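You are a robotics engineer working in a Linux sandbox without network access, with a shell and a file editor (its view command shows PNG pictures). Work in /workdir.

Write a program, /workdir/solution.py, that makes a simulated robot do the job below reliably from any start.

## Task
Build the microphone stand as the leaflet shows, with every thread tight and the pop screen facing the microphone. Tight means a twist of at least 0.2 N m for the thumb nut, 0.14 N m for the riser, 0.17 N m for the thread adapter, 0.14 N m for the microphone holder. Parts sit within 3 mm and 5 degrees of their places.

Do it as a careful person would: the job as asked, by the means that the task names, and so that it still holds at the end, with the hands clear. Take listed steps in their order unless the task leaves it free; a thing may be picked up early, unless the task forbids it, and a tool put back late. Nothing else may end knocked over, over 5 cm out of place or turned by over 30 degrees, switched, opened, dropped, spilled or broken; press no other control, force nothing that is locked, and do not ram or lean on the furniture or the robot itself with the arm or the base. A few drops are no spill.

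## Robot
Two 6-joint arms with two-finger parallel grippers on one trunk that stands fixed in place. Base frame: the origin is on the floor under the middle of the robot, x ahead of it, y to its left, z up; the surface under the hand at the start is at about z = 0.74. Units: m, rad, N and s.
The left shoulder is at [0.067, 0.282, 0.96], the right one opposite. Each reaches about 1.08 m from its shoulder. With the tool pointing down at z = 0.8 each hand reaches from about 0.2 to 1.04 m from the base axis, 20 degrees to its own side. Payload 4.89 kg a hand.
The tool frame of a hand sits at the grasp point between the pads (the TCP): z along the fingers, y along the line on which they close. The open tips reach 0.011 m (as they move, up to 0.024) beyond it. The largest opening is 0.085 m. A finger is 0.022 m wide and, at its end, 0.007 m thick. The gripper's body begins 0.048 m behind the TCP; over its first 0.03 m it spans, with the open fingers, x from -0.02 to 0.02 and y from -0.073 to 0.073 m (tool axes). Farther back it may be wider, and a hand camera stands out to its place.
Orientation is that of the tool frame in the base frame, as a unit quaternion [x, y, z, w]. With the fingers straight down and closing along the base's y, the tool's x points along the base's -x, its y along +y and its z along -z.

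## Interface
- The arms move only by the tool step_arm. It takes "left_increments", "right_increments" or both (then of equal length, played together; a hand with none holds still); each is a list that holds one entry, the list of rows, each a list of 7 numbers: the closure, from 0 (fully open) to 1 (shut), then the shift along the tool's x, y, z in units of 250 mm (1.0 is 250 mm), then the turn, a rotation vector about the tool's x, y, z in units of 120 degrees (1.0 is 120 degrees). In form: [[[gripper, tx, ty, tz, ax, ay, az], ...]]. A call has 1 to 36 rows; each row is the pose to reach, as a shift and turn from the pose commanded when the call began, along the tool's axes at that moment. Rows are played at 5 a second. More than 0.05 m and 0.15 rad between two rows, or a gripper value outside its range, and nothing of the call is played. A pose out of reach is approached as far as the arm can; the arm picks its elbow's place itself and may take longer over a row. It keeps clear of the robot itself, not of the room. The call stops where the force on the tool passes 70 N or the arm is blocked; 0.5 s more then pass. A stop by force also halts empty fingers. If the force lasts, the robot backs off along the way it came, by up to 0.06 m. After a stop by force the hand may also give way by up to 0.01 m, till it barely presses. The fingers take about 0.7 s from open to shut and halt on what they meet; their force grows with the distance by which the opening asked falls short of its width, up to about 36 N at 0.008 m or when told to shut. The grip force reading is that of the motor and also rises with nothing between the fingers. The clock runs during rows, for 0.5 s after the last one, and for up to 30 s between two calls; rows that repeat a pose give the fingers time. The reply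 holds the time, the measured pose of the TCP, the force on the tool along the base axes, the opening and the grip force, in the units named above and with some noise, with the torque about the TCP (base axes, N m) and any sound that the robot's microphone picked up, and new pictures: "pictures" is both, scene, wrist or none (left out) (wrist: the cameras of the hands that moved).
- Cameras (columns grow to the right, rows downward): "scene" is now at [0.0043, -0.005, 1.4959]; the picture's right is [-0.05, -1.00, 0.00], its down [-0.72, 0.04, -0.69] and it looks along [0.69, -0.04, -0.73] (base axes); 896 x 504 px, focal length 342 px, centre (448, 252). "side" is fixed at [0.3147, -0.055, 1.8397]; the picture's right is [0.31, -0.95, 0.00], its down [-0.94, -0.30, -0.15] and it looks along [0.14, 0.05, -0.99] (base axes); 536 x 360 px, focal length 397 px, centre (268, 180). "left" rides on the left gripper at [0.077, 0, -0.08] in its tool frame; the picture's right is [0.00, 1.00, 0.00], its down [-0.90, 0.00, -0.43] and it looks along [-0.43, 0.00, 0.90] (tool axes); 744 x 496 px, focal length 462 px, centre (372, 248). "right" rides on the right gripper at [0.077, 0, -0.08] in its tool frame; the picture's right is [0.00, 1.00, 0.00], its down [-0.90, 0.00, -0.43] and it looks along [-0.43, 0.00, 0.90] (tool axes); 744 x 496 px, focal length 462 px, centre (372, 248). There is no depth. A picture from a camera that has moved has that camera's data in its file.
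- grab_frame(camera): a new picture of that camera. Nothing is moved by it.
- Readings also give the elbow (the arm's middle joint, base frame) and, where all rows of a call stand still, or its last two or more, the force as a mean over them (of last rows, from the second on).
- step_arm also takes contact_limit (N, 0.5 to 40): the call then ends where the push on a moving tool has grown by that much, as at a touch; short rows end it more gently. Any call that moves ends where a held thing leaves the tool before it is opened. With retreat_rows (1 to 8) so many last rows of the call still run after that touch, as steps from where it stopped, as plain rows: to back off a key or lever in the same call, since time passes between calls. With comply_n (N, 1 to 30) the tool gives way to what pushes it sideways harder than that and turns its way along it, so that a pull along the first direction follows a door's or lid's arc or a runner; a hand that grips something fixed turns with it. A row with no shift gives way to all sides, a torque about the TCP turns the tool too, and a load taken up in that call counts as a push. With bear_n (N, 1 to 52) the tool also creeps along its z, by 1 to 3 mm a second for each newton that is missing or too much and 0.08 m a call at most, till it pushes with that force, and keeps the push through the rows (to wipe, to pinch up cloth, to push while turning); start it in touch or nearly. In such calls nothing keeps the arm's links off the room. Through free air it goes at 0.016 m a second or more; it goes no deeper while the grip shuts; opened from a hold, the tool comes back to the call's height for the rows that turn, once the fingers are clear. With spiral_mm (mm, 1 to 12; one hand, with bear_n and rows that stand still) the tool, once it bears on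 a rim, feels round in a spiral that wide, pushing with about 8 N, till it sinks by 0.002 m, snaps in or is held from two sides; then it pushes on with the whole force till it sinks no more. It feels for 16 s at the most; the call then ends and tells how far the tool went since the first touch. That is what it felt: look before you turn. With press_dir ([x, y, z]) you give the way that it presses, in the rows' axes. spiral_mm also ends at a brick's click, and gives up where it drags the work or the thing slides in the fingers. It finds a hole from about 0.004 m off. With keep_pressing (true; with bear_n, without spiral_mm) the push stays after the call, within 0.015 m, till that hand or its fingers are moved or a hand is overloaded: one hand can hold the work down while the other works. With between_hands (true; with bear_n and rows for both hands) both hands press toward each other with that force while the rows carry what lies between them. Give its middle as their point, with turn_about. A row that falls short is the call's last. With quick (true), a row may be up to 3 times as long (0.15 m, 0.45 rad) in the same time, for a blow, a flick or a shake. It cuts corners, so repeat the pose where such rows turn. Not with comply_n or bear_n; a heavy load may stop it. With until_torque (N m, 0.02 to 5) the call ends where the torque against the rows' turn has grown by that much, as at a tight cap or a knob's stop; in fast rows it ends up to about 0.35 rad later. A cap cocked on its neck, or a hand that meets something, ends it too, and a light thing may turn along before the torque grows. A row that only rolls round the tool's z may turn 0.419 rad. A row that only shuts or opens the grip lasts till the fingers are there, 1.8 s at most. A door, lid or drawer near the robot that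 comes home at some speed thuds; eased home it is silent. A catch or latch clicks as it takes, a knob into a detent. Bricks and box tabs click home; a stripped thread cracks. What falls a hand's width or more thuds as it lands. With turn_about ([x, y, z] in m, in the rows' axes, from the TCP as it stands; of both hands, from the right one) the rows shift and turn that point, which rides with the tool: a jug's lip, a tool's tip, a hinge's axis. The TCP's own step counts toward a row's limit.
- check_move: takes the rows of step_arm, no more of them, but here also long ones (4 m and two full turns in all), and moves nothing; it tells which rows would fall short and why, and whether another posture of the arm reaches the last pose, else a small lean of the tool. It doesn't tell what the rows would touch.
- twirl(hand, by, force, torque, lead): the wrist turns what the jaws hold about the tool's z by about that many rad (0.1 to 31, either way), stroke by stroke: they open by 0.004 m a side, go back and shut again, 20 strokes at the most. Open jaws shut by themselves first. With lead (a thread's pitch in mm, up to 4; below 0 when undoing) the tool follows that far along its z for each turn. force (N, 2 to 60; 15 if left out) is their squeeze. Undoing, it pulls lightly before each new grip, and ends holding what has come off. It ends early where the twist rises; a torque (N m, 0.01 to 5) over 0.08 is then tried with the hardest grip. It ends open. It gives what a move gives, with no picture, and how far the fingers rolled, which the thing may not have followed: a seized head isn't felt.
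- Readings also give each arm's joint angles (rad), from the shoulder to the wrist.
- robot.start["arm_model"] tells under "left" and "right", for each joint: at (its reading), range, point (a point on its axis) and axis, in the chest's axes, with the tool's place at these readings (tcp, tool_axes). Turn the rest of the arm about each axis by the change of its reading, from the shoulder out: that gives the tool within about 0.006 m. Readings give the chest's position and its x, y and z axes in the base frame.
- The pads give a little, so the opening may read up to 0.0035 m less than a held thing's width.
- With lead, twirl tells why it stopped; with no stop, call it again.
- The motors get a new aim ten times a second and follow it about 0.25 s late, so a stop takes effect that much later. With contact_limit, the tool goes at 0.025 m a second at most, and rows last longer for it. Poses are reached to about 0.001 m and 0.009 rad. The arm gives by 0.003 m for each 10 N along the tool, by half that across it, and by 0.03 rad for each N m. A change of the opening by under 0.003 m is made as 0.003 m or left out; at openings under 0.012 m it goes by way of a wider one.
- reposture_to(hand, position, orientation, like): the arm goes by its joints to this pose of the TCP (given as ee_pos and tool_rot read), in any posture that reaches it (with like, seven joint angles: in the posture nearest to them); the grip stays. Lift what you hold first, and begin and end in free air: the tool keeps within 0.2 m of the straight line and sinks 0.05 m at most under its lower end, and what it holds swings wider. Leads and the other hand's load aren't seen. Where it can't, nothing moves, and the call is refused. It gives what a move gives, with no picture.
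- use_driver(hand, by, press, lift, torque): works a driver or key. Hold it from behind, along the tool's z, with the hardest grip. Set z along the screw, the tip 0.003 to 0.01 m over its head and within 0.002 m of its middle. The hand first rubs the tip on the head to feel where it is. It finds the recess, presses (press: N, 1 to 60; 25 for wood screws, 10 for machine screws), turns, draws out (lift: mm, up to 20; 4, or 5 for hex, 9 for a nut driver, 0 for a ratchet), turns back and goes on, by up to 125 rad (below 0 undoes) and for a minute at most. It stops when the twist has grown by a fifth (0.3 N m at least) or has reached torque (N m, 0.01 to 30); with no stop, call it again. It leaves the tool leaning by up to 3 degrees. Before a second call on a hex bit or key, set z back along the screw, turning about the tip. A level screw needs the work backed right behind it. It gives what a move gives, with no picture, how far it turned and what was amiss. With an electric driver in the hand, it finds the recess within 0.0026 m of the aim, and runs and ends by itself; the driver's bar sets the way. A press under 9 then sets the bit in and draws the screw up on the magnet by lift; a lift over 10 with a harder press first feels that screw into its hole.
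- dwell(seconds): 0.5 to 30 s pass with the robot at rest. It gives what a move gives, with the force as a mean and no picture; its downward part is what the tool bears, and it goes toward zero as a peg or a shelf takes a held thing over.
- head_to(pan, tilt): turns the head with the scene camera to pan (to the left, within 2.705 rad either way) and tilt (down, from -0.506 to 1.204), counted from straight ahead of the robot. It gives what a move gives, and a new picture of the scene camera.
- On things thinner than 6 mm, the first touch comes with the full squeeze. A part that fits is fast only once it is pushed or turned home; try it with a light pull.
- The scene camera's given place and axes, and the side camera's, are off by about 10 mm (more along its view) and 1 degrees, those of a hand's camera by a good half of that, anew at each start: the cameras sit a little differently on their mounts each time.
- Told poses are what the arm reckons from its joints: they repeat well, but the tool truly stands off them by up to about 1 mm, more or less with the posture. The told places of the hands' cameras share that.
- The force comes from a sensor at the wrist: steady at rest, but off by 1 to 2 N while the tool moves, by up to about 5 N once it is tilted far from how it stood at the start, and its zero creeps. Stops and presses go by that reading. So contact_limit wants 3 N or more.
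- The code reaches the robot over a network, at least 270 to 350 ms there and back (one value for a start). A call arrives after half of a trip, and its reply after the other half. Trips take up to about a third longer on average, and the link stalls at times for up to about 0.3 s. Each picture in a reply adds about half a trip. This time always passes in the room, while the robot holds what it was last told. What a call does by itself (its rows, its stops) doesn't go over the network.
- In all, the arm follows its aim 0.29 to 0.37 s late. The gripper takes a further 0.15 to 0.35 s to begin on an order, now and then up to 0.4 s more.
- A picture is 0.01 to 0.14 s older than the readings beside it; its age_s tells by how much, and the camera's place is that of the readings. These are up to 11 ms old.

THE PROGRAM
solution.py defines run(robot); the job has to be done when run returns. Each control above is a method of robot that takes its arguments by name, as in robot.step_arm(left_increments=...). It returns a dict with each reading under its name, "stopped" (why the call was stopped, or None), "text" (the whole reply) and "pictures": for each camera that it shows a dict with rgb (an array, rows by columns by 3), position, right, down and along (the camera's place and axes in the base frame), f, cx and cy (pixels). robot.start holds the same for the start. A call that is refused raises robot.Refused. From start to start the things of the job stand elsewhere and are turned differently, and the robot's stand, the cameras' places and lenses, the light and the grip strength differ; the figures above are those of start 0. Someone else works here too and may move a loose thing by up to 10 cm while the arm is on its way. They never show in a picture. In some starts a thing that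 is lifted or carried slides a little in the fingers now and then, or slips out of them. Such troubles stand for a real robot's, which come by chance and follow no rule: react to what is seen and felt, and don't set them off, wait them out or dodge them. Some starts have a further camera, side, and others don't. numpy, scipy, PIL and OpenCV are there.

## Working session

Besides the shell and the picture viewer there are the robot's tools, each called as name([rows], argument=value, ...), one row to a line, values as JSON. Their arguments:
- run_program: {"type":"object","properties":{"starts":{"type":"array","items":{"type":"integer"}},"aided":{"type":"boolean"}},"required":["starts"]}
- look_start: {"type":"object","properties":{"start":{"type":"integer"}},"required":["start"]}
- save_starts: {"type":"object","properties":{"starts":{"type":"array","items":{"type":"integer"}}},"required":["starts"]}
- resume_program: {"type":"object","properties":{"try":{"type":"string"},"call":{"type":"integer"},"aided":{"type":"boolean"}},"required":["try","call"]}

Start 0 reads:
t: 0.0
left_ee_pos: [0.6064, 0.313, 1.0872]
left_tool_rot: [-0.001, 1.0, 0.0, 0.0]
left_force: [0.0, 0.0, 0.0]
left_moment: [0.0, 0.0, 0.0]
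left_finger_gap: 0.0852
left_grip_force: 0.1
left_joint angles: [-0.049, 0.124, 0.0, 1.581, 1.705, 1.571, -0.049]
left_elbow: [0.112, 0.416, 1.3821]
right_ee_pos: [0.6072, -0.1644, 1.0033]
right_tool_rot: [-0.001, 1.0, 0.001, 0.001]
right_force: [0.0, 0.0, 0.0]
right_moment: [0.0, 0.0, 0.0]
right_finger_gap: 0.0852
right_grip_force: 0.0
right_joint angles: [0.213, 0.278, 0.0, 1.614, 1.894, 1.571, 0.211]
right_elbow: [0.172, -0.3891, 1.369]
chest position: [0.0001, -0.0001, 0.96]
chest axes: [[1.0, 0.0004, 0.0], [-0.0004, 1.0, 0.0], [0.0, 0.0, 1.0]]
head pan, tilt: [-0.056, 0.812]
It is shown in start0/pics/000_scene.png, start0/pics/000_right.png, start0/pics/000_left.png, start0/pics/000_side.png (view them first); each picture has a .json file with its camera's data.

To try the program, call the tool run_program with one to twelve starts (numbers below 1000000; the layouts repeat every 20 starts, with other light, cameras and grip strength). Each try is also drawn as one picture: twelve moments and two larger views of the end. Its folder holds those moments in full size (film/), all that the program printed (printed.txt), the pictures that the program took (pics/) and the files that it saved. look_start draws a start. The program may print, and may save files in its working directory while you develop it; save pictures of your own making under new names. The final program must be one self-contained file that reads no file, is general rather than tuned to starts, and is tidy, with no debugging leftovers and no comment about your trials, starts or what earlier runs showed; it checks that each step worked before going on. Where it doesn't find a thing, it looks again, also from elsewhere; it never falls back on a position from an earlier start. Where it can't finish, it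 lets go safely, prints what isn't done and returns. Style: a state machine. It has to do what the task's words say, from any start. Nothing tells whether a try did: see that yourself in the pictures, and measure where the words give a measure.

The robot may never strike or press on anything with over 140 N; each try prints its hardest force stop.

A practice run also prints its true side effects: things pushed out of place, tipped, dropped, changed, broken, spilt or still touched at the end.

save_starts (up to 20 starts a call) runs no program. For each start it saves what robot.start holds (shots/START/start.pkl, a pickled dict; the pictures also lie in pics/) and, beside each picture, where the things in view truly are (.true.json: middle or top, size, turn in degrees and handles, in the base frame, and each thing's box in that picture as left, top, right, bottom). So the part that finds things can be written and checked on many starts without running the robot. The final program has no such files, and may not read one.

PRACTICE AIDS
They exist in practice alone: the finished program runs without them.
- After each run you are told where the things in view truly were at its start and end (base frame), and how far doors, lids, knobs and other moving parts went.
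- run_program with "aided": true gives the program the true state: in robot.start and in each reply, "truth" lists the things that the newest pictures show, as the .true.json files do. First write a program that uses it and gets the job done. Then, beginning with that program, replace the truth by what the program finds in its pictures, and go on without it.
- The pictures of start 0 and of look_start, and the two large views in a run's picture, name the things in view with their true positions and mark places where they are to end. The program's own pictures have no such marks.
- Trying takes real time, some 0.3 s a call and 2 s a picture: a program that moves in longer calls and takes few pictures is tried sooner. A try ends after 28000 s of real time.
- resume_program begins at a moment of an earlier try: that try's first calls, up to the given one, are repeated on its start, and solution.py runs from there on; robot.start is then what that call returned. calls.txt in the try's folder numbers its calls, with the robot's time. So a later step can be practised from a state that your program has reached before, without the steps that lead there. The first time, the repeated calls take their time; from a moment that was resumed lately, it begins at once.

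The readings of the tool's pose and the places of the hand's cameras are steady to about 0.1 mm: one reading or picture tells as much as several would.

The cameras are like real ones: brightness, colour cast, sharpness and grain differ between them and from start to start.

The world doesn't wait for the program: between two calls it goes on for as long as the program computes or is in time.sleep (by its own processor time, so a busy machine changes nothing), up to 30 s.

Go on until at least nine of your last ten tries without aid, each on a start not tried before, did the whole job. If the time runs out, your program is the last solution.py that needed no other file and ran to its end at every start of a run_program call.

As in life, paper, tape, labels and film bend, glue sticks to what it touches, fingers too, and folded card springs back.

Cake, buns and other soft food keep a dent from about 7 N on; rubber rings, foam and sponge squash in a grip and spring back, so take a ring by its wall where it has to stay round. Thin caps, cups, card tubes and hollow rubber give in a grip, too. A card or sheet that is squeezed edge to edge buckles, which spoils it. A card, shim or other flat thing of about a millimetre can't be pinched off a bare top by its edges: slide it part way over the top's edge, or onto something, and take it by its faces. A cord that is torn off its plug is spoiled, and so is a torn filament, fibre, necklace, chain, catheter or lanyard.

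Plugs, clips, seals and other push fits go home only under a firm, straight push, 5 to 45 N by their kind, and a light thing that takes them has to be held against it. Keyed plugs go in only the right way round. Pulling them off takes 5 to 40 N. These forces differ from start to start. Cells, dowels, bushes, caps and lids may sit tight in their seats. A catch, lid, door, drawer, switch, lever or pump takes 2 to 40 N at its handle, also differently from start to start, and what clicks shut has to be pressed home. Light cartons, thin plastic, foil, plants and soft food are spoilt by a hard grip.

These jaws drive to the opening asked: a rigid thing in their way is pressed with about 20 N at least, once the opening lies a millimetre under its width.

```bash
cd /workdir && ls -laR . | head -100 && cat start0/pics/*.json && nproc && free -g && python3 -c "import numpy, scipy, cv2, PIL, sys; print(sys.version, numpy.__version__, scipy.__version__, cv2.__version__, PIL.__version__)"
```

```text
.:
total 16
drwxr-xr-x  4 agent agent 4096 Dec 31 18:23 .
drwxr-xr-x 22 root  root  4096 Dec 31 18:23 ..
drwxr-xr-x  2 agent agent 4096 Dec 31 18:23 pics
drwxr-xr-x  3 agent agent 4096 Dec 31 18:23 start0

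./pics:
total 8
drwxr-xr-x 2 agent agent 4096 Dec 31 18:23 .
drwxr-xr-x 4 agent agent 4096 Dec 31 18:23 ..

./start0:
total 12
drwxr-xr-x 3 agent agent 4096 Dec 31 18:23 .
drwxr-xr-x 4 agent agent 4096 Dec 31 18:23 ..
drwxr-xr-x 2 agent agent 4096 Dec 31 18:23 pics

./start0/pics:
total 1884
drwxr-xr-x 2 agent agent   4096 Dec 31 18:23 .
drwxr-xr-x 3 agent agent   4096 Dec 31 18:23 ..
-rw-r--r-- 1 agent agent    197 Jan  1  1970 000_left.json
-rw-r--r-- 1 agent agent 542358 Jan  1  1970 000_left.png
-rw-r--r-- 1 agent agent    196 Jan  1  1970 000_right.json
-rw-r--r-- 1 agent agent 412466 Jan  1  1970 000_right.png
-rw-r--r-- 1 agent agent    199 Jan  1  1970 000_scene.json
-rw-r--r-- 1 agent agent 665009 Jan  1  1970 000_scene.png
-rw-r--r-- 1 agent agent    196 Jan  1  1970 000_side.json
-rw-r--r-- 1 agent agent 275231 Jan  1  1970 000_side.png
{"position": [0.5301, 0.3128, 1.1674], "right": [-0.0013, 1.0, -0.0009], "down": [0.9031, 0.0016, 0.4296], "along": [0.4296, -0.0003, -0.9031], "f": 462.1, "cx": 372.0, "cy": 248.0, "age_s": 0.091}{"position": [0.5296, -0.1645, 1.0836], "right": [-0.0021, 1.0, 0.0011], "down": [0.9022, 0.0015, 0.4313], "along": [0.4313, 0.0019, -0.9022], "f": 462.1, "cx": 372.0, "cy": 248.0, "age_s": 0.083}{"position": [0.0043, -0.005, 1.4959], "right": [-0.0548, -0.9985, 0.0], "down": [-0.7247, 0.0398, -0.6879], "along": [0.6869, -0.0377, -0.7258], "f": 342.5, "cx": 448.0, "cy": 252.0, "age_s": 0.084}{"position": [0.3147, -0.055, 1.8397], "right": [0.3063, -0.9519, 0.0], "down": [-0.9413, -0.3028, -0.1492], "along": [0.142, 0.0457, -0.9888], "f": 396.7, "cx": 268.0, "cy": 180.0, "age_s": 0.09}2
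               total        used        free      shared  buff/cache   available
Mem:               3           0           3           0           0           3
Swap:              0           0           0
3.13.15 (main, Aug  5 2026, 12:25:43) [GCC 15.3.0] 2.3.5 1.16.1 4.12.0 12.3.0
```

View /workdir/start0/pics/000_scene.png

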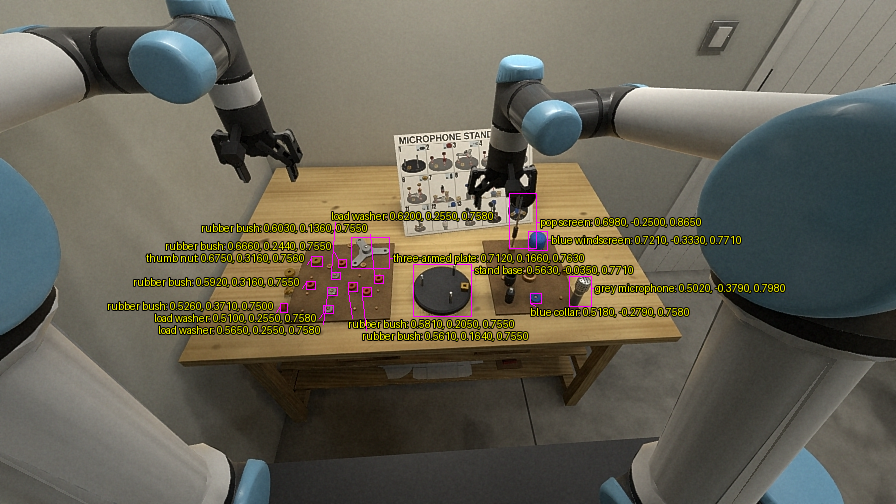

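View /workdir/start0/pics/000_right.png

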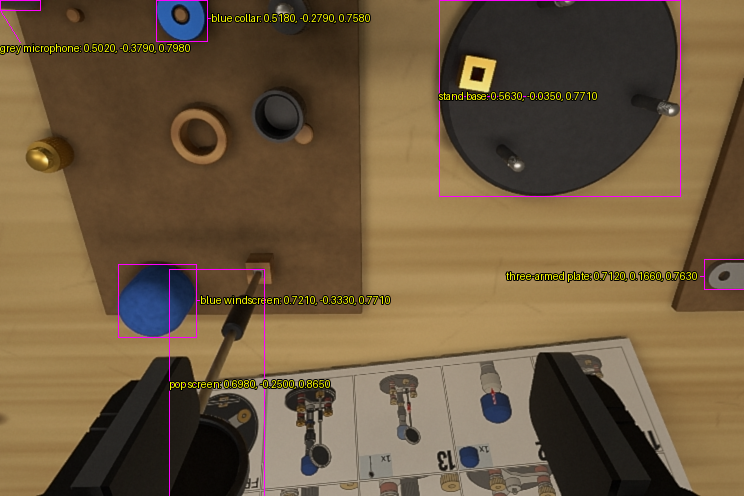

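View /workdir/start0/pics/000_left.png

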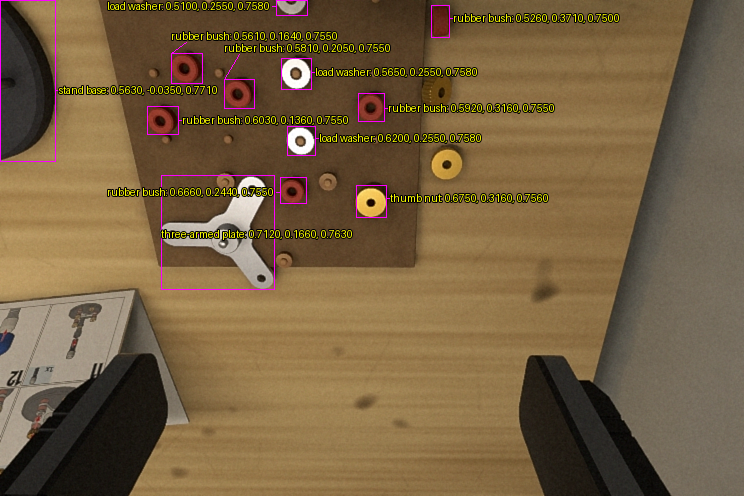

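View /workdir/start0/pics/000_side.png

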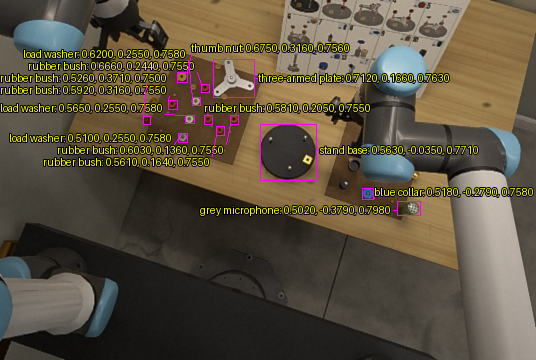

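save_starts(starts=[0,1,2,3,4,5,6,7,8,9,10,11,12,13,14,15,16,17,18,19])

```text
shots/0: start.pkl, pics/000_scene.true.json, pics/000_right.true.json, pics/000_left.true.json, pics/000_side.true.json
shots/1: start.pkl, pics/000_scene.true.json, pics/000_right.true.json, pics/000_left.true.json, pics/000_side.true.json
shots/2: start.pkl, pics/000_scene.true.json, pics/000_right.true.json, pics/000_left.true.json, pics/000_side.true.json
shots/3: start.pkl, pics/000_scene.true.json, pics/000_right.true.json, pics/000_left.true.json, pics/000_side.true.json
shots/4: start.pkl, pics/000_scene.true.json, pics/000_right.true.json, pics/000_left.true.json, pics/000_side.true.json
shots/5: start.pkl, pics/000_scene.true.json, pics/000_right.true.json, pics/000_left.true.json, pics/000_side.true.json
shots/6: start.pkl, pics/000_scene.true.json, pics/000_right.true.json, pics/000_left.true.json, pics/000_side.true.json
shots/7: start.pkl, pics/000_scene.true.json, pics/000_right.true.json, pics/000_left.true.json, pics/000_side.true.json
shots/8: start.pkl, pics/000_scene.true.json, pics/000_right.true.json, pics/000_left.true.json, pics/000_side.true.json
shots/9: start.pkl, pics/000_scene.true.json, pics/000_right.true.json, pics/000_left.true.json, pics/000_side.true.json
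shots/10: start.pkl, pics/000_scene.true.json, pics/000_right.true.json, pics/000_left.true.json, pics/000_side.true.json
shots/11: start.pkl, pics/000_scene.true.json, pics/000_right.true.json, pics/000_left.true.json, pics/000_side.true.json
shots/12: start.pkl, pics/000_scene.true.json, pics/000_right.true.json, pics/000_left.true.json, pics/000_side.true.json
shots/13: start.pkl, pics/000_scene.true.json, pics/000_right.true.json, pics/000_left.true.json, pics/000_side.true.json
shots/14: start.pkl, pics/000_scene.true.json, pics/000_right.true.json, pics/000_left.true.json, pics/000_side.true.json
shots/15: start.pkl, pics/000_scene.true.json, pics/000_right.true.json, pics/000_left.true.json, pics/000_side.true.json
shots/16: start.pkl, pics/000_scene.true.json, pics/000_right.true.json, pics/000_left.true.json, pics/000_side.true.json
shots/17: start.pkl, pics/000_scene.true.json, pics/000_right.true.json, pics/000_left.true.json, pics/000_side.true.json
shots/18: start.pkl, pics/000_scene.true.json, pics/000_right.true.json, pics/000_left.true.json, pics/000_side.true.json
shots/19: start.pkl, pics/000_scene.true.json, pics/000_right.true.json, pics/000_left.true.json, pics/000_side.true.json
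```

```bash
cd /workdir && ls shots/0 shots/0/pics && for c in scene right left side; do echo $c; cat shots/0/pics/000_$c.true.json; echo; done; python3 -c "
import pickle
s=pickle.load(open('shots/0/start.pkl','rb'))
for k,v in s.items():
    if k=='pictures':
        for c,p in v.items(): print(c,{kk:(vv if kk!='rgb' else vv.shape) for kk,vv in p.items()})
    else: print(k, repr(v))
"
```

```text
shots/0:
pics
start.pkl

shots/0/pics:
000_left.json
000_left.png
000_left.true.json
000_right.json
000_right.png
000_right.true.json
000_scene.json
000_scene.png
000_scene.true.json
000_side.json
000_side.png
000_side.true.json
scene
{"time_s": 0.0, "things": [{"name": "stand base", "centre": [0.563, -0.035, 0.771], "size": [0.156, 0.156, 0.062], "yaw": -10.0, "tilt": 0, "foot_top_z": [0.74, 0.802], "box": [413, 264, 471, 316]}, {"name": "three-armed plate", "centre": [0.712, 0.166, 0.763], "size": [0.118, 0.105, 0.028], "yaw": 179.0, "tilt": 0, "foot_top_z": [0.749, 0.777], "box": [351, 237, 389, 268]}, {"name": "rubber bush", "centre": [0.581, 0.205, 0.755], "size": [0.022, 0.021, 0.012], "yaw": -2.0, "tilt": 0, "foot_top_z": [0.749, 0.761], "box": [348, 282, 357, 291]}, {"name": "rubber bush", "centre": [0.592, 0.316, 0.755], "size": [0.022, 0.021, 0.012], "yaw": 163.0, "tilt": 0, "foot_top_z": [0.749, 0.761], "box": [306, 281, 315, 289]}, {"name": "load washer", "centre": [0.51, 0.255, 0.758], "size": [0.024, 0.023, 0.004], "yaw": -90.0, "tilt": 0, "foot_top_z": [0.756, 0.76], "box": [323, 305, 333, 313]}, {"name": "rubber bush", "centre": [0.603, 0.136, 0.755], "size": [0.022, 0.021, 0.012], "yaw": 28.0, "tilt": 0, "foot_top_z": [0.749, 0.761], "box": [374, 275, 383, 283]}, {"name": "rubber bush", "centre": [0.561, 0.164, 0.755], "size": [0.022, 0.021, 0.012], "yaw":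 -166.0, "tilt": 0, "foot_top_z": [0.749, 0.761], "box": [362, 287, 371, 296]}, {"name": "load washer", "centre": [0.565, 0.255, 0.758], "size": [0.024, 0.023, 0.004], "yaw": -90.0, "tilt": 0, "foot_top_z": [0.756, 0.76], "box": [327, 287, 337, 295]}, {"name": "rubber bush", "centre": [0.666, 0.244, 0.755], "size": [0.022, 0.021, 0.012], "yaw": 80.0, "tilt": 0, "foot_top_z": [0.749, 0.761], "box": [338, 259, 346, 267]}, {"name": "rubber bush", "centre": [0.526, 0.371, 0.75], "size": [0.022, 0.021, 0.012], "yaw": -173.0, "tilt": 90, "foot_top_z": [0.736, 0.765], "box": [280, 303, 287, 312]}, {"name": "load washer", "centre": [0.62, 0.255, 0.758], "size": [0.024, 0.023, 0.004], "yaw": -90.0, "tilt": 0, "foot_top_z": [0.756, 0.76], "box": [331, 272, 340, 279]}, {"name": "blue collar", "centre": [0.518, -0.279, 0.758], "size": [0.03, 0.029, 0.005], "yaw": -90.0, "tilt": 0, "foot_top_z": [0.756, 0.761], "box": [530, 293, 541, 303]}, {"name": "grey microphone", "centre": [0.502, -0.379, 0.798], "size": [0.034, 0.034, 0.099], "yaw": 1.0, "tilt": 0, "foot_top_z": [0.749, 0.848], "box": [569, 276, 591, 306]}, {"name": "blue windscreen", "centre": [0.721, -0.333, 0.771], "size": [0.05, 0.05, 0.044], "yaw": -173.0, "tilt": 0, "foot_top_z": [0.749, 0.793], "box": [528, 231, 547, 250]}, {"name": "pop screen", "centre": [0.698, -0.25, 0.865], "size": [0.068, 0.014, 0.232], "yaw": -90.0, "tilt": 0, "foot_top_z": [0.749, 0.981], "box": [509, 193, 536, 248]}, {"name": "thumb nut", "centre": [0.675, 0.316, 0.756], "size": [0.027, 0.026, 0.015], "yaw": -91.0, "tilt": 0, "foot_top_z": [0.749, 0.764], "box": [311, 256, 322, 266]}]}
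right
{"time_s": 0.0, "things": [{"name": "stand base", "centre": [0.563, -0.035, 0.771], "size": [0.156, 0.156, 0.062], "yaw": -10.0, "tilt": 0, "foot_top_z": [0.74, 0.802], "box": [439, 0, 680, 196]}, {"name": "three-armed plate", "centre": [0.712, 0.166, 0.763], "size": [0.118, 0.105, 0.028], "yaw": 179.0, "tilt": 0, "foot_top_z": [0.749, 0.777], "box": [704, 259, 744, 289]}, {"name": "rubber bush", "centre": [0.581, 0.205, 0.755], "size": [0.022, 0.021, 0.012], "yaw": -2.0, "tilt": 0, "foot_top_z": [0.749, 0.761]}, {"name": "rubber bush", "centre": [0.592, 0.316, 0.755], "size": [0.022, 0.021, 0.012], "yaw": 163.0, "tilt": 0, "foot_top_z": [0.749, 0.761]}, {"name": "load washer", "centre": [0.51, 0.255, 0.758], "size": [0.024, 0.023, 0.004], "yaw": -90.0, "tilt": 0, "foot_top_z": [0.756, 0.76]}, {"name": "rubber bush", "centre": [0.603, 0.136, 0.755], "size": [0.022, 0.021, 0.012], "yaw": 28.0, "tilt": 0, "foot_top_z": [0.749, 0.761]}, {"name": "rubber bush", "centre": [0.561, 0.164, 0.755], "size": [0.022, 0.021, 0.012], "yaw": -166.0, "tilt": 0, "foot_top_z": [0.749, 0.761]}, {"name": "load washer", "centre": [0.565, 0.255, 0.758], "size": [0.024, 0.023, 0.004], "yaw": -90.0, "tilt": 0, "foot_top_z": [0.756, 0.76]}, {"name": "rubber bush", "centre": [0.666, 0.244, 0.755], "size": [0.022, 0.021, 0.012], "yaw": 80.0, "tilt": 0, "foot_top_z": [0.749, 0.761]}, {"name": "rubber bush", "centre": [0.526, 0.371, 0.75], "size": [0.022, 0.021, 0.012], "yaw": -173.0, "tilt": 90, "foot_top_z": [0.736, 0.765]}, {"name": "load washer", "centre": [0.62, 0.255, 0.758], "size": [0.024, 0.023, 0.004], "yaw": -90.0, "tilt": 0, "foot_top_z": [0.756, 0.76]}, {"name": "blue collar", "centre": [0.518, -0.279, 0.758], "size": [0.03, 0.029, 0.005], "yaw": -90.0, "tilt": 0, "foot_top_z": [0.756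, 0.761], "box": [156, 0, 207, 41]}, {"name": "grey microphone", "centre": [0.502, -0.379, 0.798], "size": [0.034, 0.034, 0.099], "yaw": 1.0, "tilt": 0, "foot_top_z": [0.749, 0.848], "box": [0, 0, 40, 10]}, {"name": "blue windscreen", "centre": [0.721, -0.333, 0.771], "size": [0.05, 0.05, 0.044], "yaw": -173.0, "tilt": 0, "foot_top_z": [0.749, 0.793], "box": [118, 264, 196, 337]}, {"name": "pop screen", "centre": [0.698, -0.25, 0.865], "size": [0.068, 0.014, 0.232], "yaw": -90.0, "tilt": 0, "foot_top_z": [0.749, 0.981], "box": [169, 269, 264, 496]}, {"name": "thumb nut", "centre": [0.675, 0.316, 0.756], "size": [0.027, 0.026, 0.015], "yaw": -91.0, "tilt": 0, "foot_top_z": [0.749, 0.764]}]}
left
{"time_s": 0.0, "things": [{"name": "stand base", "centre": [0.563, -0.035, 0.771], "size": [0.156, 0.156, 0.062], "yaw": -10.0, "tilt": 0, "foot_top_z": [0.74, 0.802], "box": [0, 0, 55, 161]}, {"name": "three-armed plate", "centre": [0.712, 0.166, 0.763], "size": [0.118, 0.105, 0.028], "yaw": 179.0, "tilt": 0, "foot_top_z": [0.749, 0.777], "box": [161, 175, 274, 289]}, {"name": "rubber bush", "centre": [0.581, 0.205, 0.755], "size": [0.022, 0.021, 0.012], "yaw": -2.0, "tilt": 0, "foot_top_z": [0.749, 0.761], "box": [224, 79, 254, 108]}, {"name": "rubber bush", "centre": [0.592, 0.316, 0.755], "size": [0.022, 0.021, 0.012], "yaw": 163.0, "tilt": 0, "foot_top_z": [0.749, 0.761], "box": [358, 93, 384, 121]}, {"name": "load washer", "centre": [0.51, 0.255, 0.758], "size": [0.024, 0.023, 0.004], "yaw": -90.0, "tilt": 0, "foot_top_z": [0.756, 0.76], "box": [276, 0, 307, 15]}, {"name": "rubber bush", "centre": [0.603, 0.136, 0.755], "size": [0.022, 0.021, 0.012], "yaw": 28.0, "tilt": 0, "foot_top_z": [0.749, 0.761], "box": [147, 106, 178, 134]}, {"name": "rubber bush", "centre": [0.561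, 0.164, 0.755], "size": [0.022, 0.021, 0.012], "yaw": -166.0, "tilt": 0, "foot_top_z": [0.749, 0.761], "box": [171, 53, 202, 83]}, {"name": "load washer", "centre": [0.565, 0.255, 0.758], "size": [0.024, 0.023, 0.004], "yaw": -90.0, "tilt": 0, "foot_top_z": [0.756, 0.76], "box": [281, 58, 311, 89]}, {"name": "rubber bush", "centre": [0.666, 0.244, 0.755], "size": [0.022, 0.021, 0.012], "yaw": 80.0, "tilt": 0, "foot_top_z": [0.749, 0.761], "box": [280, 177, 306, 203]}, {"name": "rubber bush", "centre": [0.526, 0.371, 0.75], "size": [0.022, 0.021, 0.012], "yaw": -173.0, "tilt": 90, "foot_top_z": [0.736, 0.765], "box": [431, 5, 449, 37]}, {"name": "load washer", "centre": [0.62, 0.255, 0.758], "size": [0.024, 0.023, 0.004], "yaw": -90.0, "tilt": 0, "foot_top_z": [0.756, 0.76], "box": [287, 126, 315, 155]}, {"name": "blue collar", "centre": [0.518, -0.279, 0.758], "size": [0.03, 0.029, 0.005], "yaw": -90.0, "tilt": 0, "foot_top_z": [0.756, 0.761]}, {"name": "grey microphone", "centre": [0.502, -0.379, 0.798], "size": [0.034, 0.034, 0.099], "yaw": 1.0, "tilt": 0, "foot_top_z": [0.749, 0.848]}, {"name": "blue windscreen", "centre": [0.721, -0.333, 0.771], "size": [0.05, 0.05, 0.044], "yaw": -173.0, "tilt": 0, "foot_top_z": [0.749, 0.793]}, {"name": "pop screen", "centre": [0.698, -0.25, 0.865], "size": [0.068, 0.014, 0.232], "yaw": -90.0, "tilt": 0, "foot_top_z": [0.749, 0.981]}, {"name": "thumb nut", "centre": [0.675, 0.316, 0.756], "size": [0.027, 0.026, 0.015], "yaw": -91.0, "tilt": 0, "foot_top_z": [0.749, 0.764], "box": [356, 185, 386, 217]}]}
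side
{"time_s": 0.0, "things": [{"name": "stand base", "centre": [0.563, -0.035, 0.771], "size": [0.156, 0.156, 0.062], "yaw": -10.0, "tilt": 0, "foot_top_z": [0.74, 0.802], "box": [260, 124, 316, 180]}, {"name": "three-armed plate", "centre": [0.712, 0.166, 0.763], "size": [0.118, 0.105, 0.028], "yaw": 179.0, "tilt": 0, "foot_top_z": [0.749, 0.777], "box": [213, 59, 254, 97]}, {"name": "rubber bush", "centre": [0.581, 0.205, 0.755], "size": [0.022, 0.021, 0.012], "yaw": -2.0, "tilt": 0, "foot_top_z": [0.749, 0.761], "box": [204, 115, 212, 124]}, {"name": "rubber bush", "centre": [0.592, 0.316, 0.755], "size": [0.022, 0.021, 0.012], "yaw": 163.0, "tilt": 0, "foot_top_z": [0.749, 0.761], "box": [168, 100, 177, 109]}, {"name": "load washer", "centre": [0.51, 0.255, 0.758], "size": [0.024, 0.023, 0.004], "yaw": -90.0, "tilt": 0, "foot_top_z": [0.756, 0.76], "box": [178, 133, 187, 142]}, {"name": "rubber bush", "centre": [0.603, 0.136, 0.755], "size": [0.022, 0.021, 0.012], "yaw": 28.0, "tilt": 0, "foot_top_z": [0.749, 0.761], "box": [230, 115, 238, 124]}, {"name": "rubber bush", "centre": [0.561, 0.164, 0.755], "size": [0.022, 0.021, 0.012], "yaw": -166.0, "tilt": 0, "foot_top_z": [0.749, 0.761], "box": [216, 126, 224, 135]}, {"name": "load washer", "centre": [0.565, 0.255, 0.758], "size": [0.024, 0.023, 0.004], "yaw": -90.0, "tilt": 0, "foot_top_z": [0.756, 0.76], "box": [185, 115, 194, 123]}, {"name": "rubber bush", "centre": [0.666, 0.244, 0.755], "size": [0.022, 0.021, 0.012], "yaw": 80.0, "tilt": 0, "foot_top_z": [0.749, 0.761], "box": [201, 84, 209, 92]}, {"name": "rubber bush", "centre": [0.526, 0.371, 0.75], "size": [0.022, 0.021, 0.012], "yaw": -173.0, "tilt": 90, "foot_top_z": [0.736, 0.765], "box": [143, 116, 150, 124]}, {"name": "load washer", "centre": [0.62, 0.255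, 0.758], "size": [0.024, 0.023, 0.004], "yaw": -90.0, "tilt": 0, "foot_top_z": [0.756, 0.76], "box": [192, 97, 200, 105]}, {"name": "blue collar", "centre": [0.518, -0.279, 0.758], "size": [0.03, 0.029, 0.005], "yaw": -90.0, "tilt": 0, "foot_top_z": [0.756, 0.761], "box": [362, 188, 373, 199]}, {"name": "grey microphone", "centre": [0.502, -0.379, 0.798], "size": [0.034, 0.034, 0.099], "yaw": 1.0, "tilt": 0, "foot_top_z": [0.749, 0.848], "box": [397, 201, 420, 215]}, {"name": "blue windscreen", "centre": [0.721, -0.333, 0.771], "size": [0.05, 0.05, 0.044], "yaw": -173.0, "tilt": 0, "foot_top_z": [0.749, 0.793]}, {"name": "pop screen", "centre": [0.698, -0.25, 0.865], "size": [0.068, 0.014, 0.232], "yaw": -90.0, "tilt": 0, "foot_top_z": [0.749, 0.981]}, {"name": "thumb nut", "centre": [0.675, 0.316, 0.756], "size": [0.027, 0.026, 0.015], "yaw": -91.0, "tilt": 0, "foot_top_z": [0.749, 0.764], "box": [177, 72, 187, 82]}]}
stopped None
text 't: 0.0\nleft_ee_pos: [0.6064, 0.313, 1.0872]\nleft_tool_rot: [-0.001, 1.0, 0.0, 0.0]\nleft_force: [0.0, 0.0, 0.0]\nleft_moment: [0.0, 0.0, 0.0]\nleft_finger_gap: 0.0852\nleft_grip_force: 0.1\nleft_joint angles: [-0.049, 0.124, 0.0, 1.581, 1.705, 1.571, -0.049]\nleft_elbow: [0.112, 0.416, 1.3821]\nright_ee_pos: [0.6072, -0.1644, 1.0033]\nright_tool_rot: [-0.001, 1.0, 0.001, 0.001]\nright_force: [0.0, 0.0, 0.0]\nright_moment: [0.0, 0.0, 0.0]\nright_finger_gap: 0.0852\nright_grip_force: 0.0\nright_joint angles: [0.213, 0.278, 0.0, 1.614, 1.894, 1.571, 0.211]\nright_elbow: [0.172, -0.3891, 1.369]\nchest position: [0.0001, -0.0001, 0.96]\nchest axes: [[1.0, 0.0004, 0.0], [-0.0004, 1.0, 0.0], [0.0, 0.0, 1.0]]\nhead pan, tilt: [-0.056, 0.812]'
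t 0.0
left_ee_pos [0.6064, 0.313, 1.0872]
left_tool_rot [-0.001, 1.0, 0.0, 0.0]
left_force [0.0, 0.0, 0.0]
left_moment [0.0, 0.0, 0.0]
left_finger_gap 0.0852
left_grip_force 0.1
left_joint angles [-0.049, 0.124, 0.0, 1.581, 1.705, 1.571, -0.049]
left_elbow [0.112, 0.416, 1.3821]
right_ee_pos [0.6072, -0.1644, 1.0033]
right_tool_rot [-0.001, 1.0, 0.001, 0.001]
right_force [0.0, 0.0, 0.0]
right_moment [0.0, 0.0, 0.0]
right_finger_gap 0.0852
right_grip_force 0.0
right_joint angles [0.213, 0.278, 0.0, 1.614, 1.894, 1.571, 0.211]
right_elbow [0.172, -0.3891, 1.369]
chest position [0.0001, -0.0001, 0.96]
chest axes [[1.0, 0.0004, 0.0], [-0.0004, 1.0, 0.0], [0.0, 0.0, 1.0]]
head pan, tilt [-0.056, 0.812]
scene {'position': array([ 0.0043, -0.005 ,  1.4959]), 'right': array([-0.0548, -0.9985,  0.    ]), 'down': array([-0.7247,  0.0398, -0.6879]), 'along': array([ 0.6869, -0.0377, -0.7258]), 'f': 342.5, 'cx': 448.0, 'cy': 252.0, 'age_s': 0.084, 'rgb': (504, 896, 3)}
right {'position': array([ 0.5296, -0.1645,  1.0836]), 'right': array([-0.0021,  1.    ,  0.0011]), 'down': array([0.9022, 0.0015, 0.4313]), 'along': array([ 0.4313,  0.0019, -0.9022]), 'f': 462.1, 'cx': 372.0, 'cy': 248.0, 'age_s': 0.083, 'rgb': (496, 744, 3)}
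left {'position': array([0.5301, 0.3128, 1.1674]), 'right': array([-1.3e-03,  1.0e+00, -9.0e-04]), 'down': array([0.9031, 0.0016, 0.4296]), 'along': array([ 4.296e-01, -3.000e-04, -9.031e-01]), 'f': 462.1, 'cx': 372.0, 'cy': 248.0, 'age_s': 0.091, 'rgb': (496, 744, 3)}
side {'position': array([ 0.3147, -0.055 ,  1.8397]), 'right': array([ 0.3063, -0.9519,  0.    ]), 'down': array([-0.9413, -0.3028, -0.1492]), 'along': array([ 0.142 ,  0.0457, -0.9888]), 'f': 396.7, 'cx': 268.0, 'cy': 180.0, 'age_s': 0.09, 'rgb': (360, 536, 3)}
arm_model {'left': {'at': [-0.04974, 0.12339, 0.0, 1.58179, 1.70466, 1.57027, -0.04922], 'range': [[-2.96706, 2.96706], [-1.65806, 1.95477], [0.0, 0.0], [0.03491, 2.86234], [-1.15192, 4.76475], [-2.96706, 2.96706], [-3.05433, 3.05433]], 'point': [[0.06, 0.42, 0.0], [0.0669, 0.2822, 0.0], [0.0669, 0.2822, 0.0], [0.1126, 0.4156, 0.4218], [0.5006, 0.4349, 0.3693], [0.5069, 0.3081, 0.3693], [0.6067, 0.313, 0.2693]], 'axis': [[0.0, 0.0, -1.0], [-0.0497, 0.9988, 0.0], [0.0, 0.0, 0.0], [-0.0497, 0.9988, 0.0], [0.0497, -0.9988, 0.0], [0.9988, 0.0497, -0.0004], [0.0004, 0.0006, 1.0]], 'slides': [False, False, False, False, False, False, False], 'tcp': [0.6067, 0.3129, 0.1272], 'tool_axes': [[-1.0, -0.0005, 0.0004], [-0.0005, 1.0, -0.0006], [-0.0004, -0.0006, -1.0]]}, 'right': {'at': [0.21276, 0.27716, 0.0, 1.6146, 1.89351, 1.56992, 0.21153], 'range': [[-2.96706, 2.96706], [-1.65806, 1.95477], [0.0, 0.0], [0.03491, 2.86234], [-1.15192, 4.76475], [-2.96706, 2.96706], [-3.05433, 3.05433]], 'point': [[0.06, -0.42, 0.0], [0.0309, -0.2851, 0.0], [0.0309, -0.2851, 0.0], [0.1722, -0.3886, 0.4088], [0.5358, -0.3101, 0.2852], [0.509, -0.186, 0.2852], [0.6069, -0.1647, 0.1853]], 'axis': [[0.0, 0.0, 1.0], [-0.2111, 0.9775, 0.0], [0.0, 0.0, 0.0], [-0.2111, 0.9775, 0.0],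 [0.2111, -0.9775, 0.0], [-0.9775, -0.2111, -0.0018], [0.0016, 0.0012, -1.0]], 'slides': [False, False, False, False, False, False, False], 'tcp': [0.6071, -0.1646, 0.0433], 'tool_axes': [[-1.0, -0.0012, -0.0016], [-0.0012, 1.0, 0.0012], [0.0016, 0.0012, -1.0]]}}
```

View /workdir/shots/0/pics/000_scene.png

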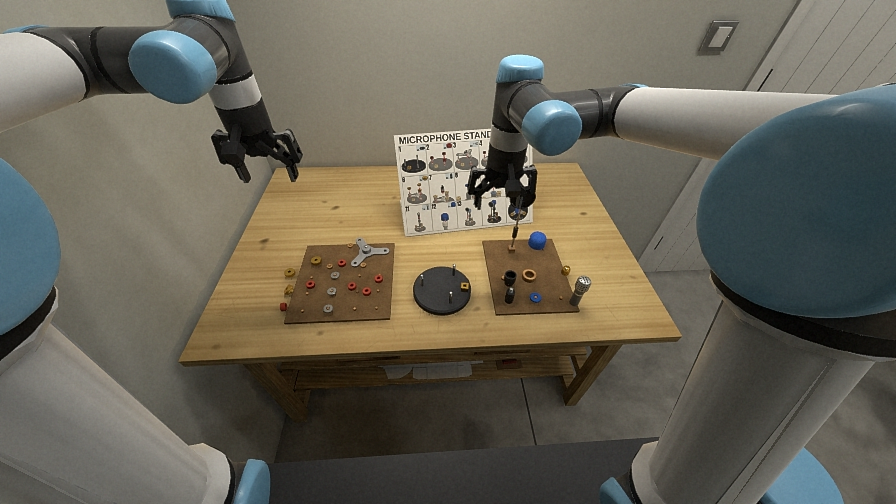

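```bash
mkdir -p /workdir/v && cd /workdir && cat > mont.py <<'E'
import pickle, numpy as np, cv2, sys, json
def rect(p, x0=0.35,x1=0.95,y0=-0.55,y1=0.55,res=0.0012,z=0.75):
    xs=np.arange(x1,x0,-res); ys=np.arange(y1,y0,-res)
    X,Y=np.meshgrid(xs,ys,indexing='ij')
    P=np.stack([X,Y,np.full_like(X,z)],-1)-p['position']
    d=P@p['along']; u=p['cx']+p['f']*(P@p['right'])/d; v=p['cy']+p['f']*(P@p['down'])/d
    return cv2.remap(p['rgb'],u.astype('f'),v.astype('f'),cv2.INTER_CUBIC)
if __name__=='__main__':
  for k in range(4):
    ims=[]
    for i in range(k*6,min(20,k*6+6)):
        s=pickle.load(open(f'shots/{i}/start.pkl','rb'))
        im=s['pictures']['scene']['rgb'][100:380,200:700]
        im=cv2.resize(im,None,fx=1.9,fy=1.9,interpolation=cv2.INTER_CUBIC).copy()
        cv2.putText(im,str(i),(10,30),0,1,(255,255,0),2)
        ims.append(im)
    while len(ims)%2: ims.append(ims[0]*0)
    m=np.vstack([np.hstack(ims[j:j+2]) for j in range(0,len(ims),2)])
    cv2.imwrite(f'v/m{k}.png',m[...,::-1])
E
python3 mont.py; python3 -c "
import json,pickle
for i in range(20):
    s=pickle.load(open(f'shots/{i}/start.pkl','rb'))
    t=json.load(open(f'shots/{i}/pics/000_scene.true.json'))['things']
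    print(i, s['left_ee_pos'], s['right_ee_pos'], s['chest position'], s['head pan, tilt'], list(s['pictures']), len(t))
    for x in t:
        if x['tilt']>3 or x['name'] in('stand base',) : print('    ',x['name'],x['centre'],x['yaw'],x['tilt'],x['foot_top_z'], x['size'])
"
```

```text
0 [0.6064, 0.313, 1.0872] [0.6072, -0.1644, 1.0033] [0.0001, -0.0001, 0.96] [-0.056, 0.812] ['scene', 'right', 'left', 'side'] 16
     stand base [0.563, -0.035, 0.771] -10.0 0 [0.74, 0.802] [0.156, 0.156, 0.062]
     rubber bush [0.526, 0.371, 0.75] -173.0 90 [0.736, 0.765] [0.022, 0.021, 0.012]
1 [0.696, 0.3403, 0.9955] [0.6521, -0.3147, 1.0894] [-0.0, -0.0001, 0.9599] [-0.07, 0.775] ['scene', 'right', 'left', 'side'] 16
     stand base [0.708, -0.034, 0.771] -162.0 0 [0.74, 0.802] [0.156, 0.156, 0.062]
     three-armed plate [0.807, 0.261, 0.766] 177.0 9 [0.739, 0.792] [0.118, 0.105, 0.028]
2 [0.5655, 0.2203, 1.0658] [0.6594, -0.2674, 1.0294] [0.0, -0.0001, 0.9601] [-0.091, 0.819] ['scene', 'right', 'left', 'side'] 16
     stand base [0.635, -0.029, 0.771] 97.0 0 [0.74, 0.802] [0.156, 0.156, 0.062]
     three-armed plate [0.714, 0.206, 0.768] -79.0 5 [0.749, 0.787] [0.118, 0.105, 0.028]
     rubber bush [0.506, 0.368, 0.751] 99.0 37 [0.738, 0.763] [0.022, 0.021, 0.012]
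3 [0.5953, 0.3871, 1.0472] [0.612, -0.1258, 1.0822] [0.0001, -0.0001, 0.96] [0.103, 0.857] ['scene', 'right', 'left', 'side'] 16
     stand base [0.59, 0.056, 0.771] 83.0 0 [0.74, 0.802] [0.156, 0.156, 0.062]
4 [0.6539, 0.2785, 0.9913] [0.6175, -0.3006, 1.0929] [-0.0001, 0.0002, 0.96] [0.03, 0.773] ['scene', 'right', 'left', 'side'] 16
     stand base [0.645, -0.023, 0.771] 105.0 0 [0.74, 0.802] [0.156, 0.156, 0.062]
5 [0.597, 0.3397, 1.0685] [0.6718, -0.1416, 0.9858] [0.0001, -0.0, 0.96] [-0.038, 0.812] ['scene', 'right', 'left', 'side'] 16
     stand base [0.573, -0.004, 0.771] -10.0 0 [0.74, 0.802] [0.156, 0.156, 0.062]
     three-armed plate [0.772, 0.251, 0.769] 9.0 9 [0.745, 0.793] [0.118, 0.105, 0.028]
     rubber bush [0.62, 0.415, 0.75] -21.0 33 [0.738, 0.763] [0.022, 0.021, 0.012]
     blue windscreen [0.743, -0.345, 0.768] -24.0 20 [0.736, 0.801] [0.05, 0.05, 0.044]
6 [0.6468, 0.3374, 1.046] [0.5884, -0.2865, 0.988] [0.0002, 0.0, 0.9599] [-0.077, 0.752] ['scene', 'right', 'left', 'side'] 16
     stand base [0.657, -0.034, 0.771] -101.0 0 [0.74, 0.802] [0.156, 0.156, 0.062]
7 [0.6382, 0.3613, 1.0848] [0.6368, -0.2502, 1.0373] [0.0001, 0.0001, 0.9603] [-0.127, 0.92] ['scene', 'right', 'left', 'side'] 16
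     stand base [0.572, -0.049, 0.771] -19.0 0 [0.74, 0.802] [0.156, 0.156, 0.062]
8 [0.5433, 0.3295, 0.9947] [0.549, -0.1166, 0.99] [0.0001, -0.0001, 0.9601] [0.035, 0.857] ['scene', 'right', 'left', 'side'] 16
     stand base [0.5, 0.01, 0.771] 90.0 0 [0.74, 0.802] [0.156, 0.156, 0.062]
     three-armed plate [0.717, 0.319, 0.76] -19.0 9 [0.735, 0.786] [0.118, 0.105, 0.028]
9 [0.6269, 0.2975, 1.0252] [0.6862, -0.2844, 1.059] [0.0, 0.0, 0.9601] [0.044, 0.754] ['scene', 'right', 'left', 'side'] 16
     stand base [0.721, -0.031, 0.771] 17.0 0 [0.74, 0.802] [0.156, 0.156, 0.062]
10 [0.5804, 0.304, 1.0676] [0.7054, -0.3208, 1.0307] [-0.0, 0.0, 0.96] [0.066, 0.881] ['scene', 'right', 'left', 'side'] 16
     stand base [0.561, -0.035, 0.771] 125.0 0 [0.74, 0.802] [0.156, 0.156, 0.062]
     thumb nut [0.554, 0.372, 0.749] 72.0 12 [0.738, 0.76] [0.027, 0.026, 0.015]
11 [0.6423, 0.3635, 1.0203] [0.589, -0.2501, 1.09] [-0.0, -0.0, 0.9602] [-0.089, 0.777] ['scene', 'right', 'left', 'side'] 16
     stand base [0.695, -0.012, 0.771] -7.0 0 [0.74, 0.802] [0.156, 0.156, 0.062]
     three-armed plate [0.803, 0.274, 0.763] 93.0 10 [0.74, 0.786] [0.118, 0.105, 0.028]
     blue windscreen [0.686, -0.402, 0.768] 68.0 19 [0.737, 0.799] [0.05, 0.05, 0.044]
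12 [0.5167, 0.217, 1.0876] [0.5341, -0.1693, 1.0478] [-0.0, -0.0001, 0.9598] [-0.037, 0.859] ['scene', 'right', 'left', 'side'] 16
     stand base [0.562, -0.033, 0.771] 115.0 0 [0.74, 0.802] [0.156, 0.156, 0.062]
13 [0.6898, 0.4186, 1.0492] [0.5292, -0.1859, 1.0447] [-0.0001, 0.0002, 0.9601] [-0.021, 0.771] ['scene', 'right', 'left', 'side'] 16
     stand base [0.711, 0.016, 0.771] 98.0 0 [0.74, 0.802] [0.156, 0.156, 0.062]
     thumb nut [0.61, 0.422, 0.749] 25.0 12 [0.738, 0.76] [0.027, 0.026, 0.015]
14 [0.5036, 0.2464, 1.0616] [0.5232, -0.1987, 1.0394] [0.0, -0.0002, 0.9601] [0.091, 0.956] ['scene', 'right', 'left', 'side'] 16
     stand base [0.522, -0.035, 0.771] -83.0 0 [0.74, 0.802] [0.156, 0.156, 0.062]
     three-armed plate [0.621, 0.223, 0.771] -14.0 7 [0.748, 0.794] [0.118, 0.105, 0.028]
15 [0.6327, 0.4132, 1.0205] [0.6138, -0.0952, 1.0135] [0.0, 0.0, 0.9598] [0.126, 0.892] ['scene', 'right', 'left', 'side'] 16
     stand base [0.574, 0.055, 0.771] 129.0 0 [0.74, 0.802] [0.156, 0.156, 0.062]
     blue windscreen [0.541, -0.303, 0.768] 77.0 19 [0.737, 0.798] [0.05, 0.05, 0.044]
16 [0.4735, 0.3986, 1.0802] [0.5541, -0.084, 1.0855] [0.0, 0.0, 0.96] [0.127, 0.845] ['scene', 'right', 'left', 'side'] 16
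     stand base [0.549, 0.097, 0.771] 3.0 0 [0.74, 0.802] [0.156, 0.156, 0.062]
     blue windscreen [0.671, -0.29, 0.769] -88.0 24 [0.739, 0.8] [0.05, 0.05, 0.044]
17 [0.6233, 0.3103, 1.0322] [0.6547, -0.2569, 1.0324] [-0.0001, 0.0, 0.9599] [-0.068, 0.911] ['scene', 'right', 'left', 'side'] 16
     stand base [0.434, -0.02, 0.771] 18.0 0 [0.74, 0.802] [0.156, 0.156, 0.062]
18 [0.6185, 0.1846, 0.9939] [0.5246, -0.1955, 1.0919] [-0.0001, -0.0001, 0.9601] [-0.091, 0.866] ['scene', 'right', 'left', 'side'] 16
     stand base [0.535, -0.031, 0.771] -23.0 0 [0.74, 0.802] [0.156, 0.156, 0.062]
19 [0.5991, 0.3296, 1.0675] [0.5385, -0.1554, 1.0347] [0.0001, 0.0002, 0.9602] [0.017, 0.897] ['scene', 'right', 'left', 'side'] 16
     stand base [0.491, -0.031, 0.771] -129.0 0 [0.74, 0.802] [0.156, 0.156, 0.062]
```

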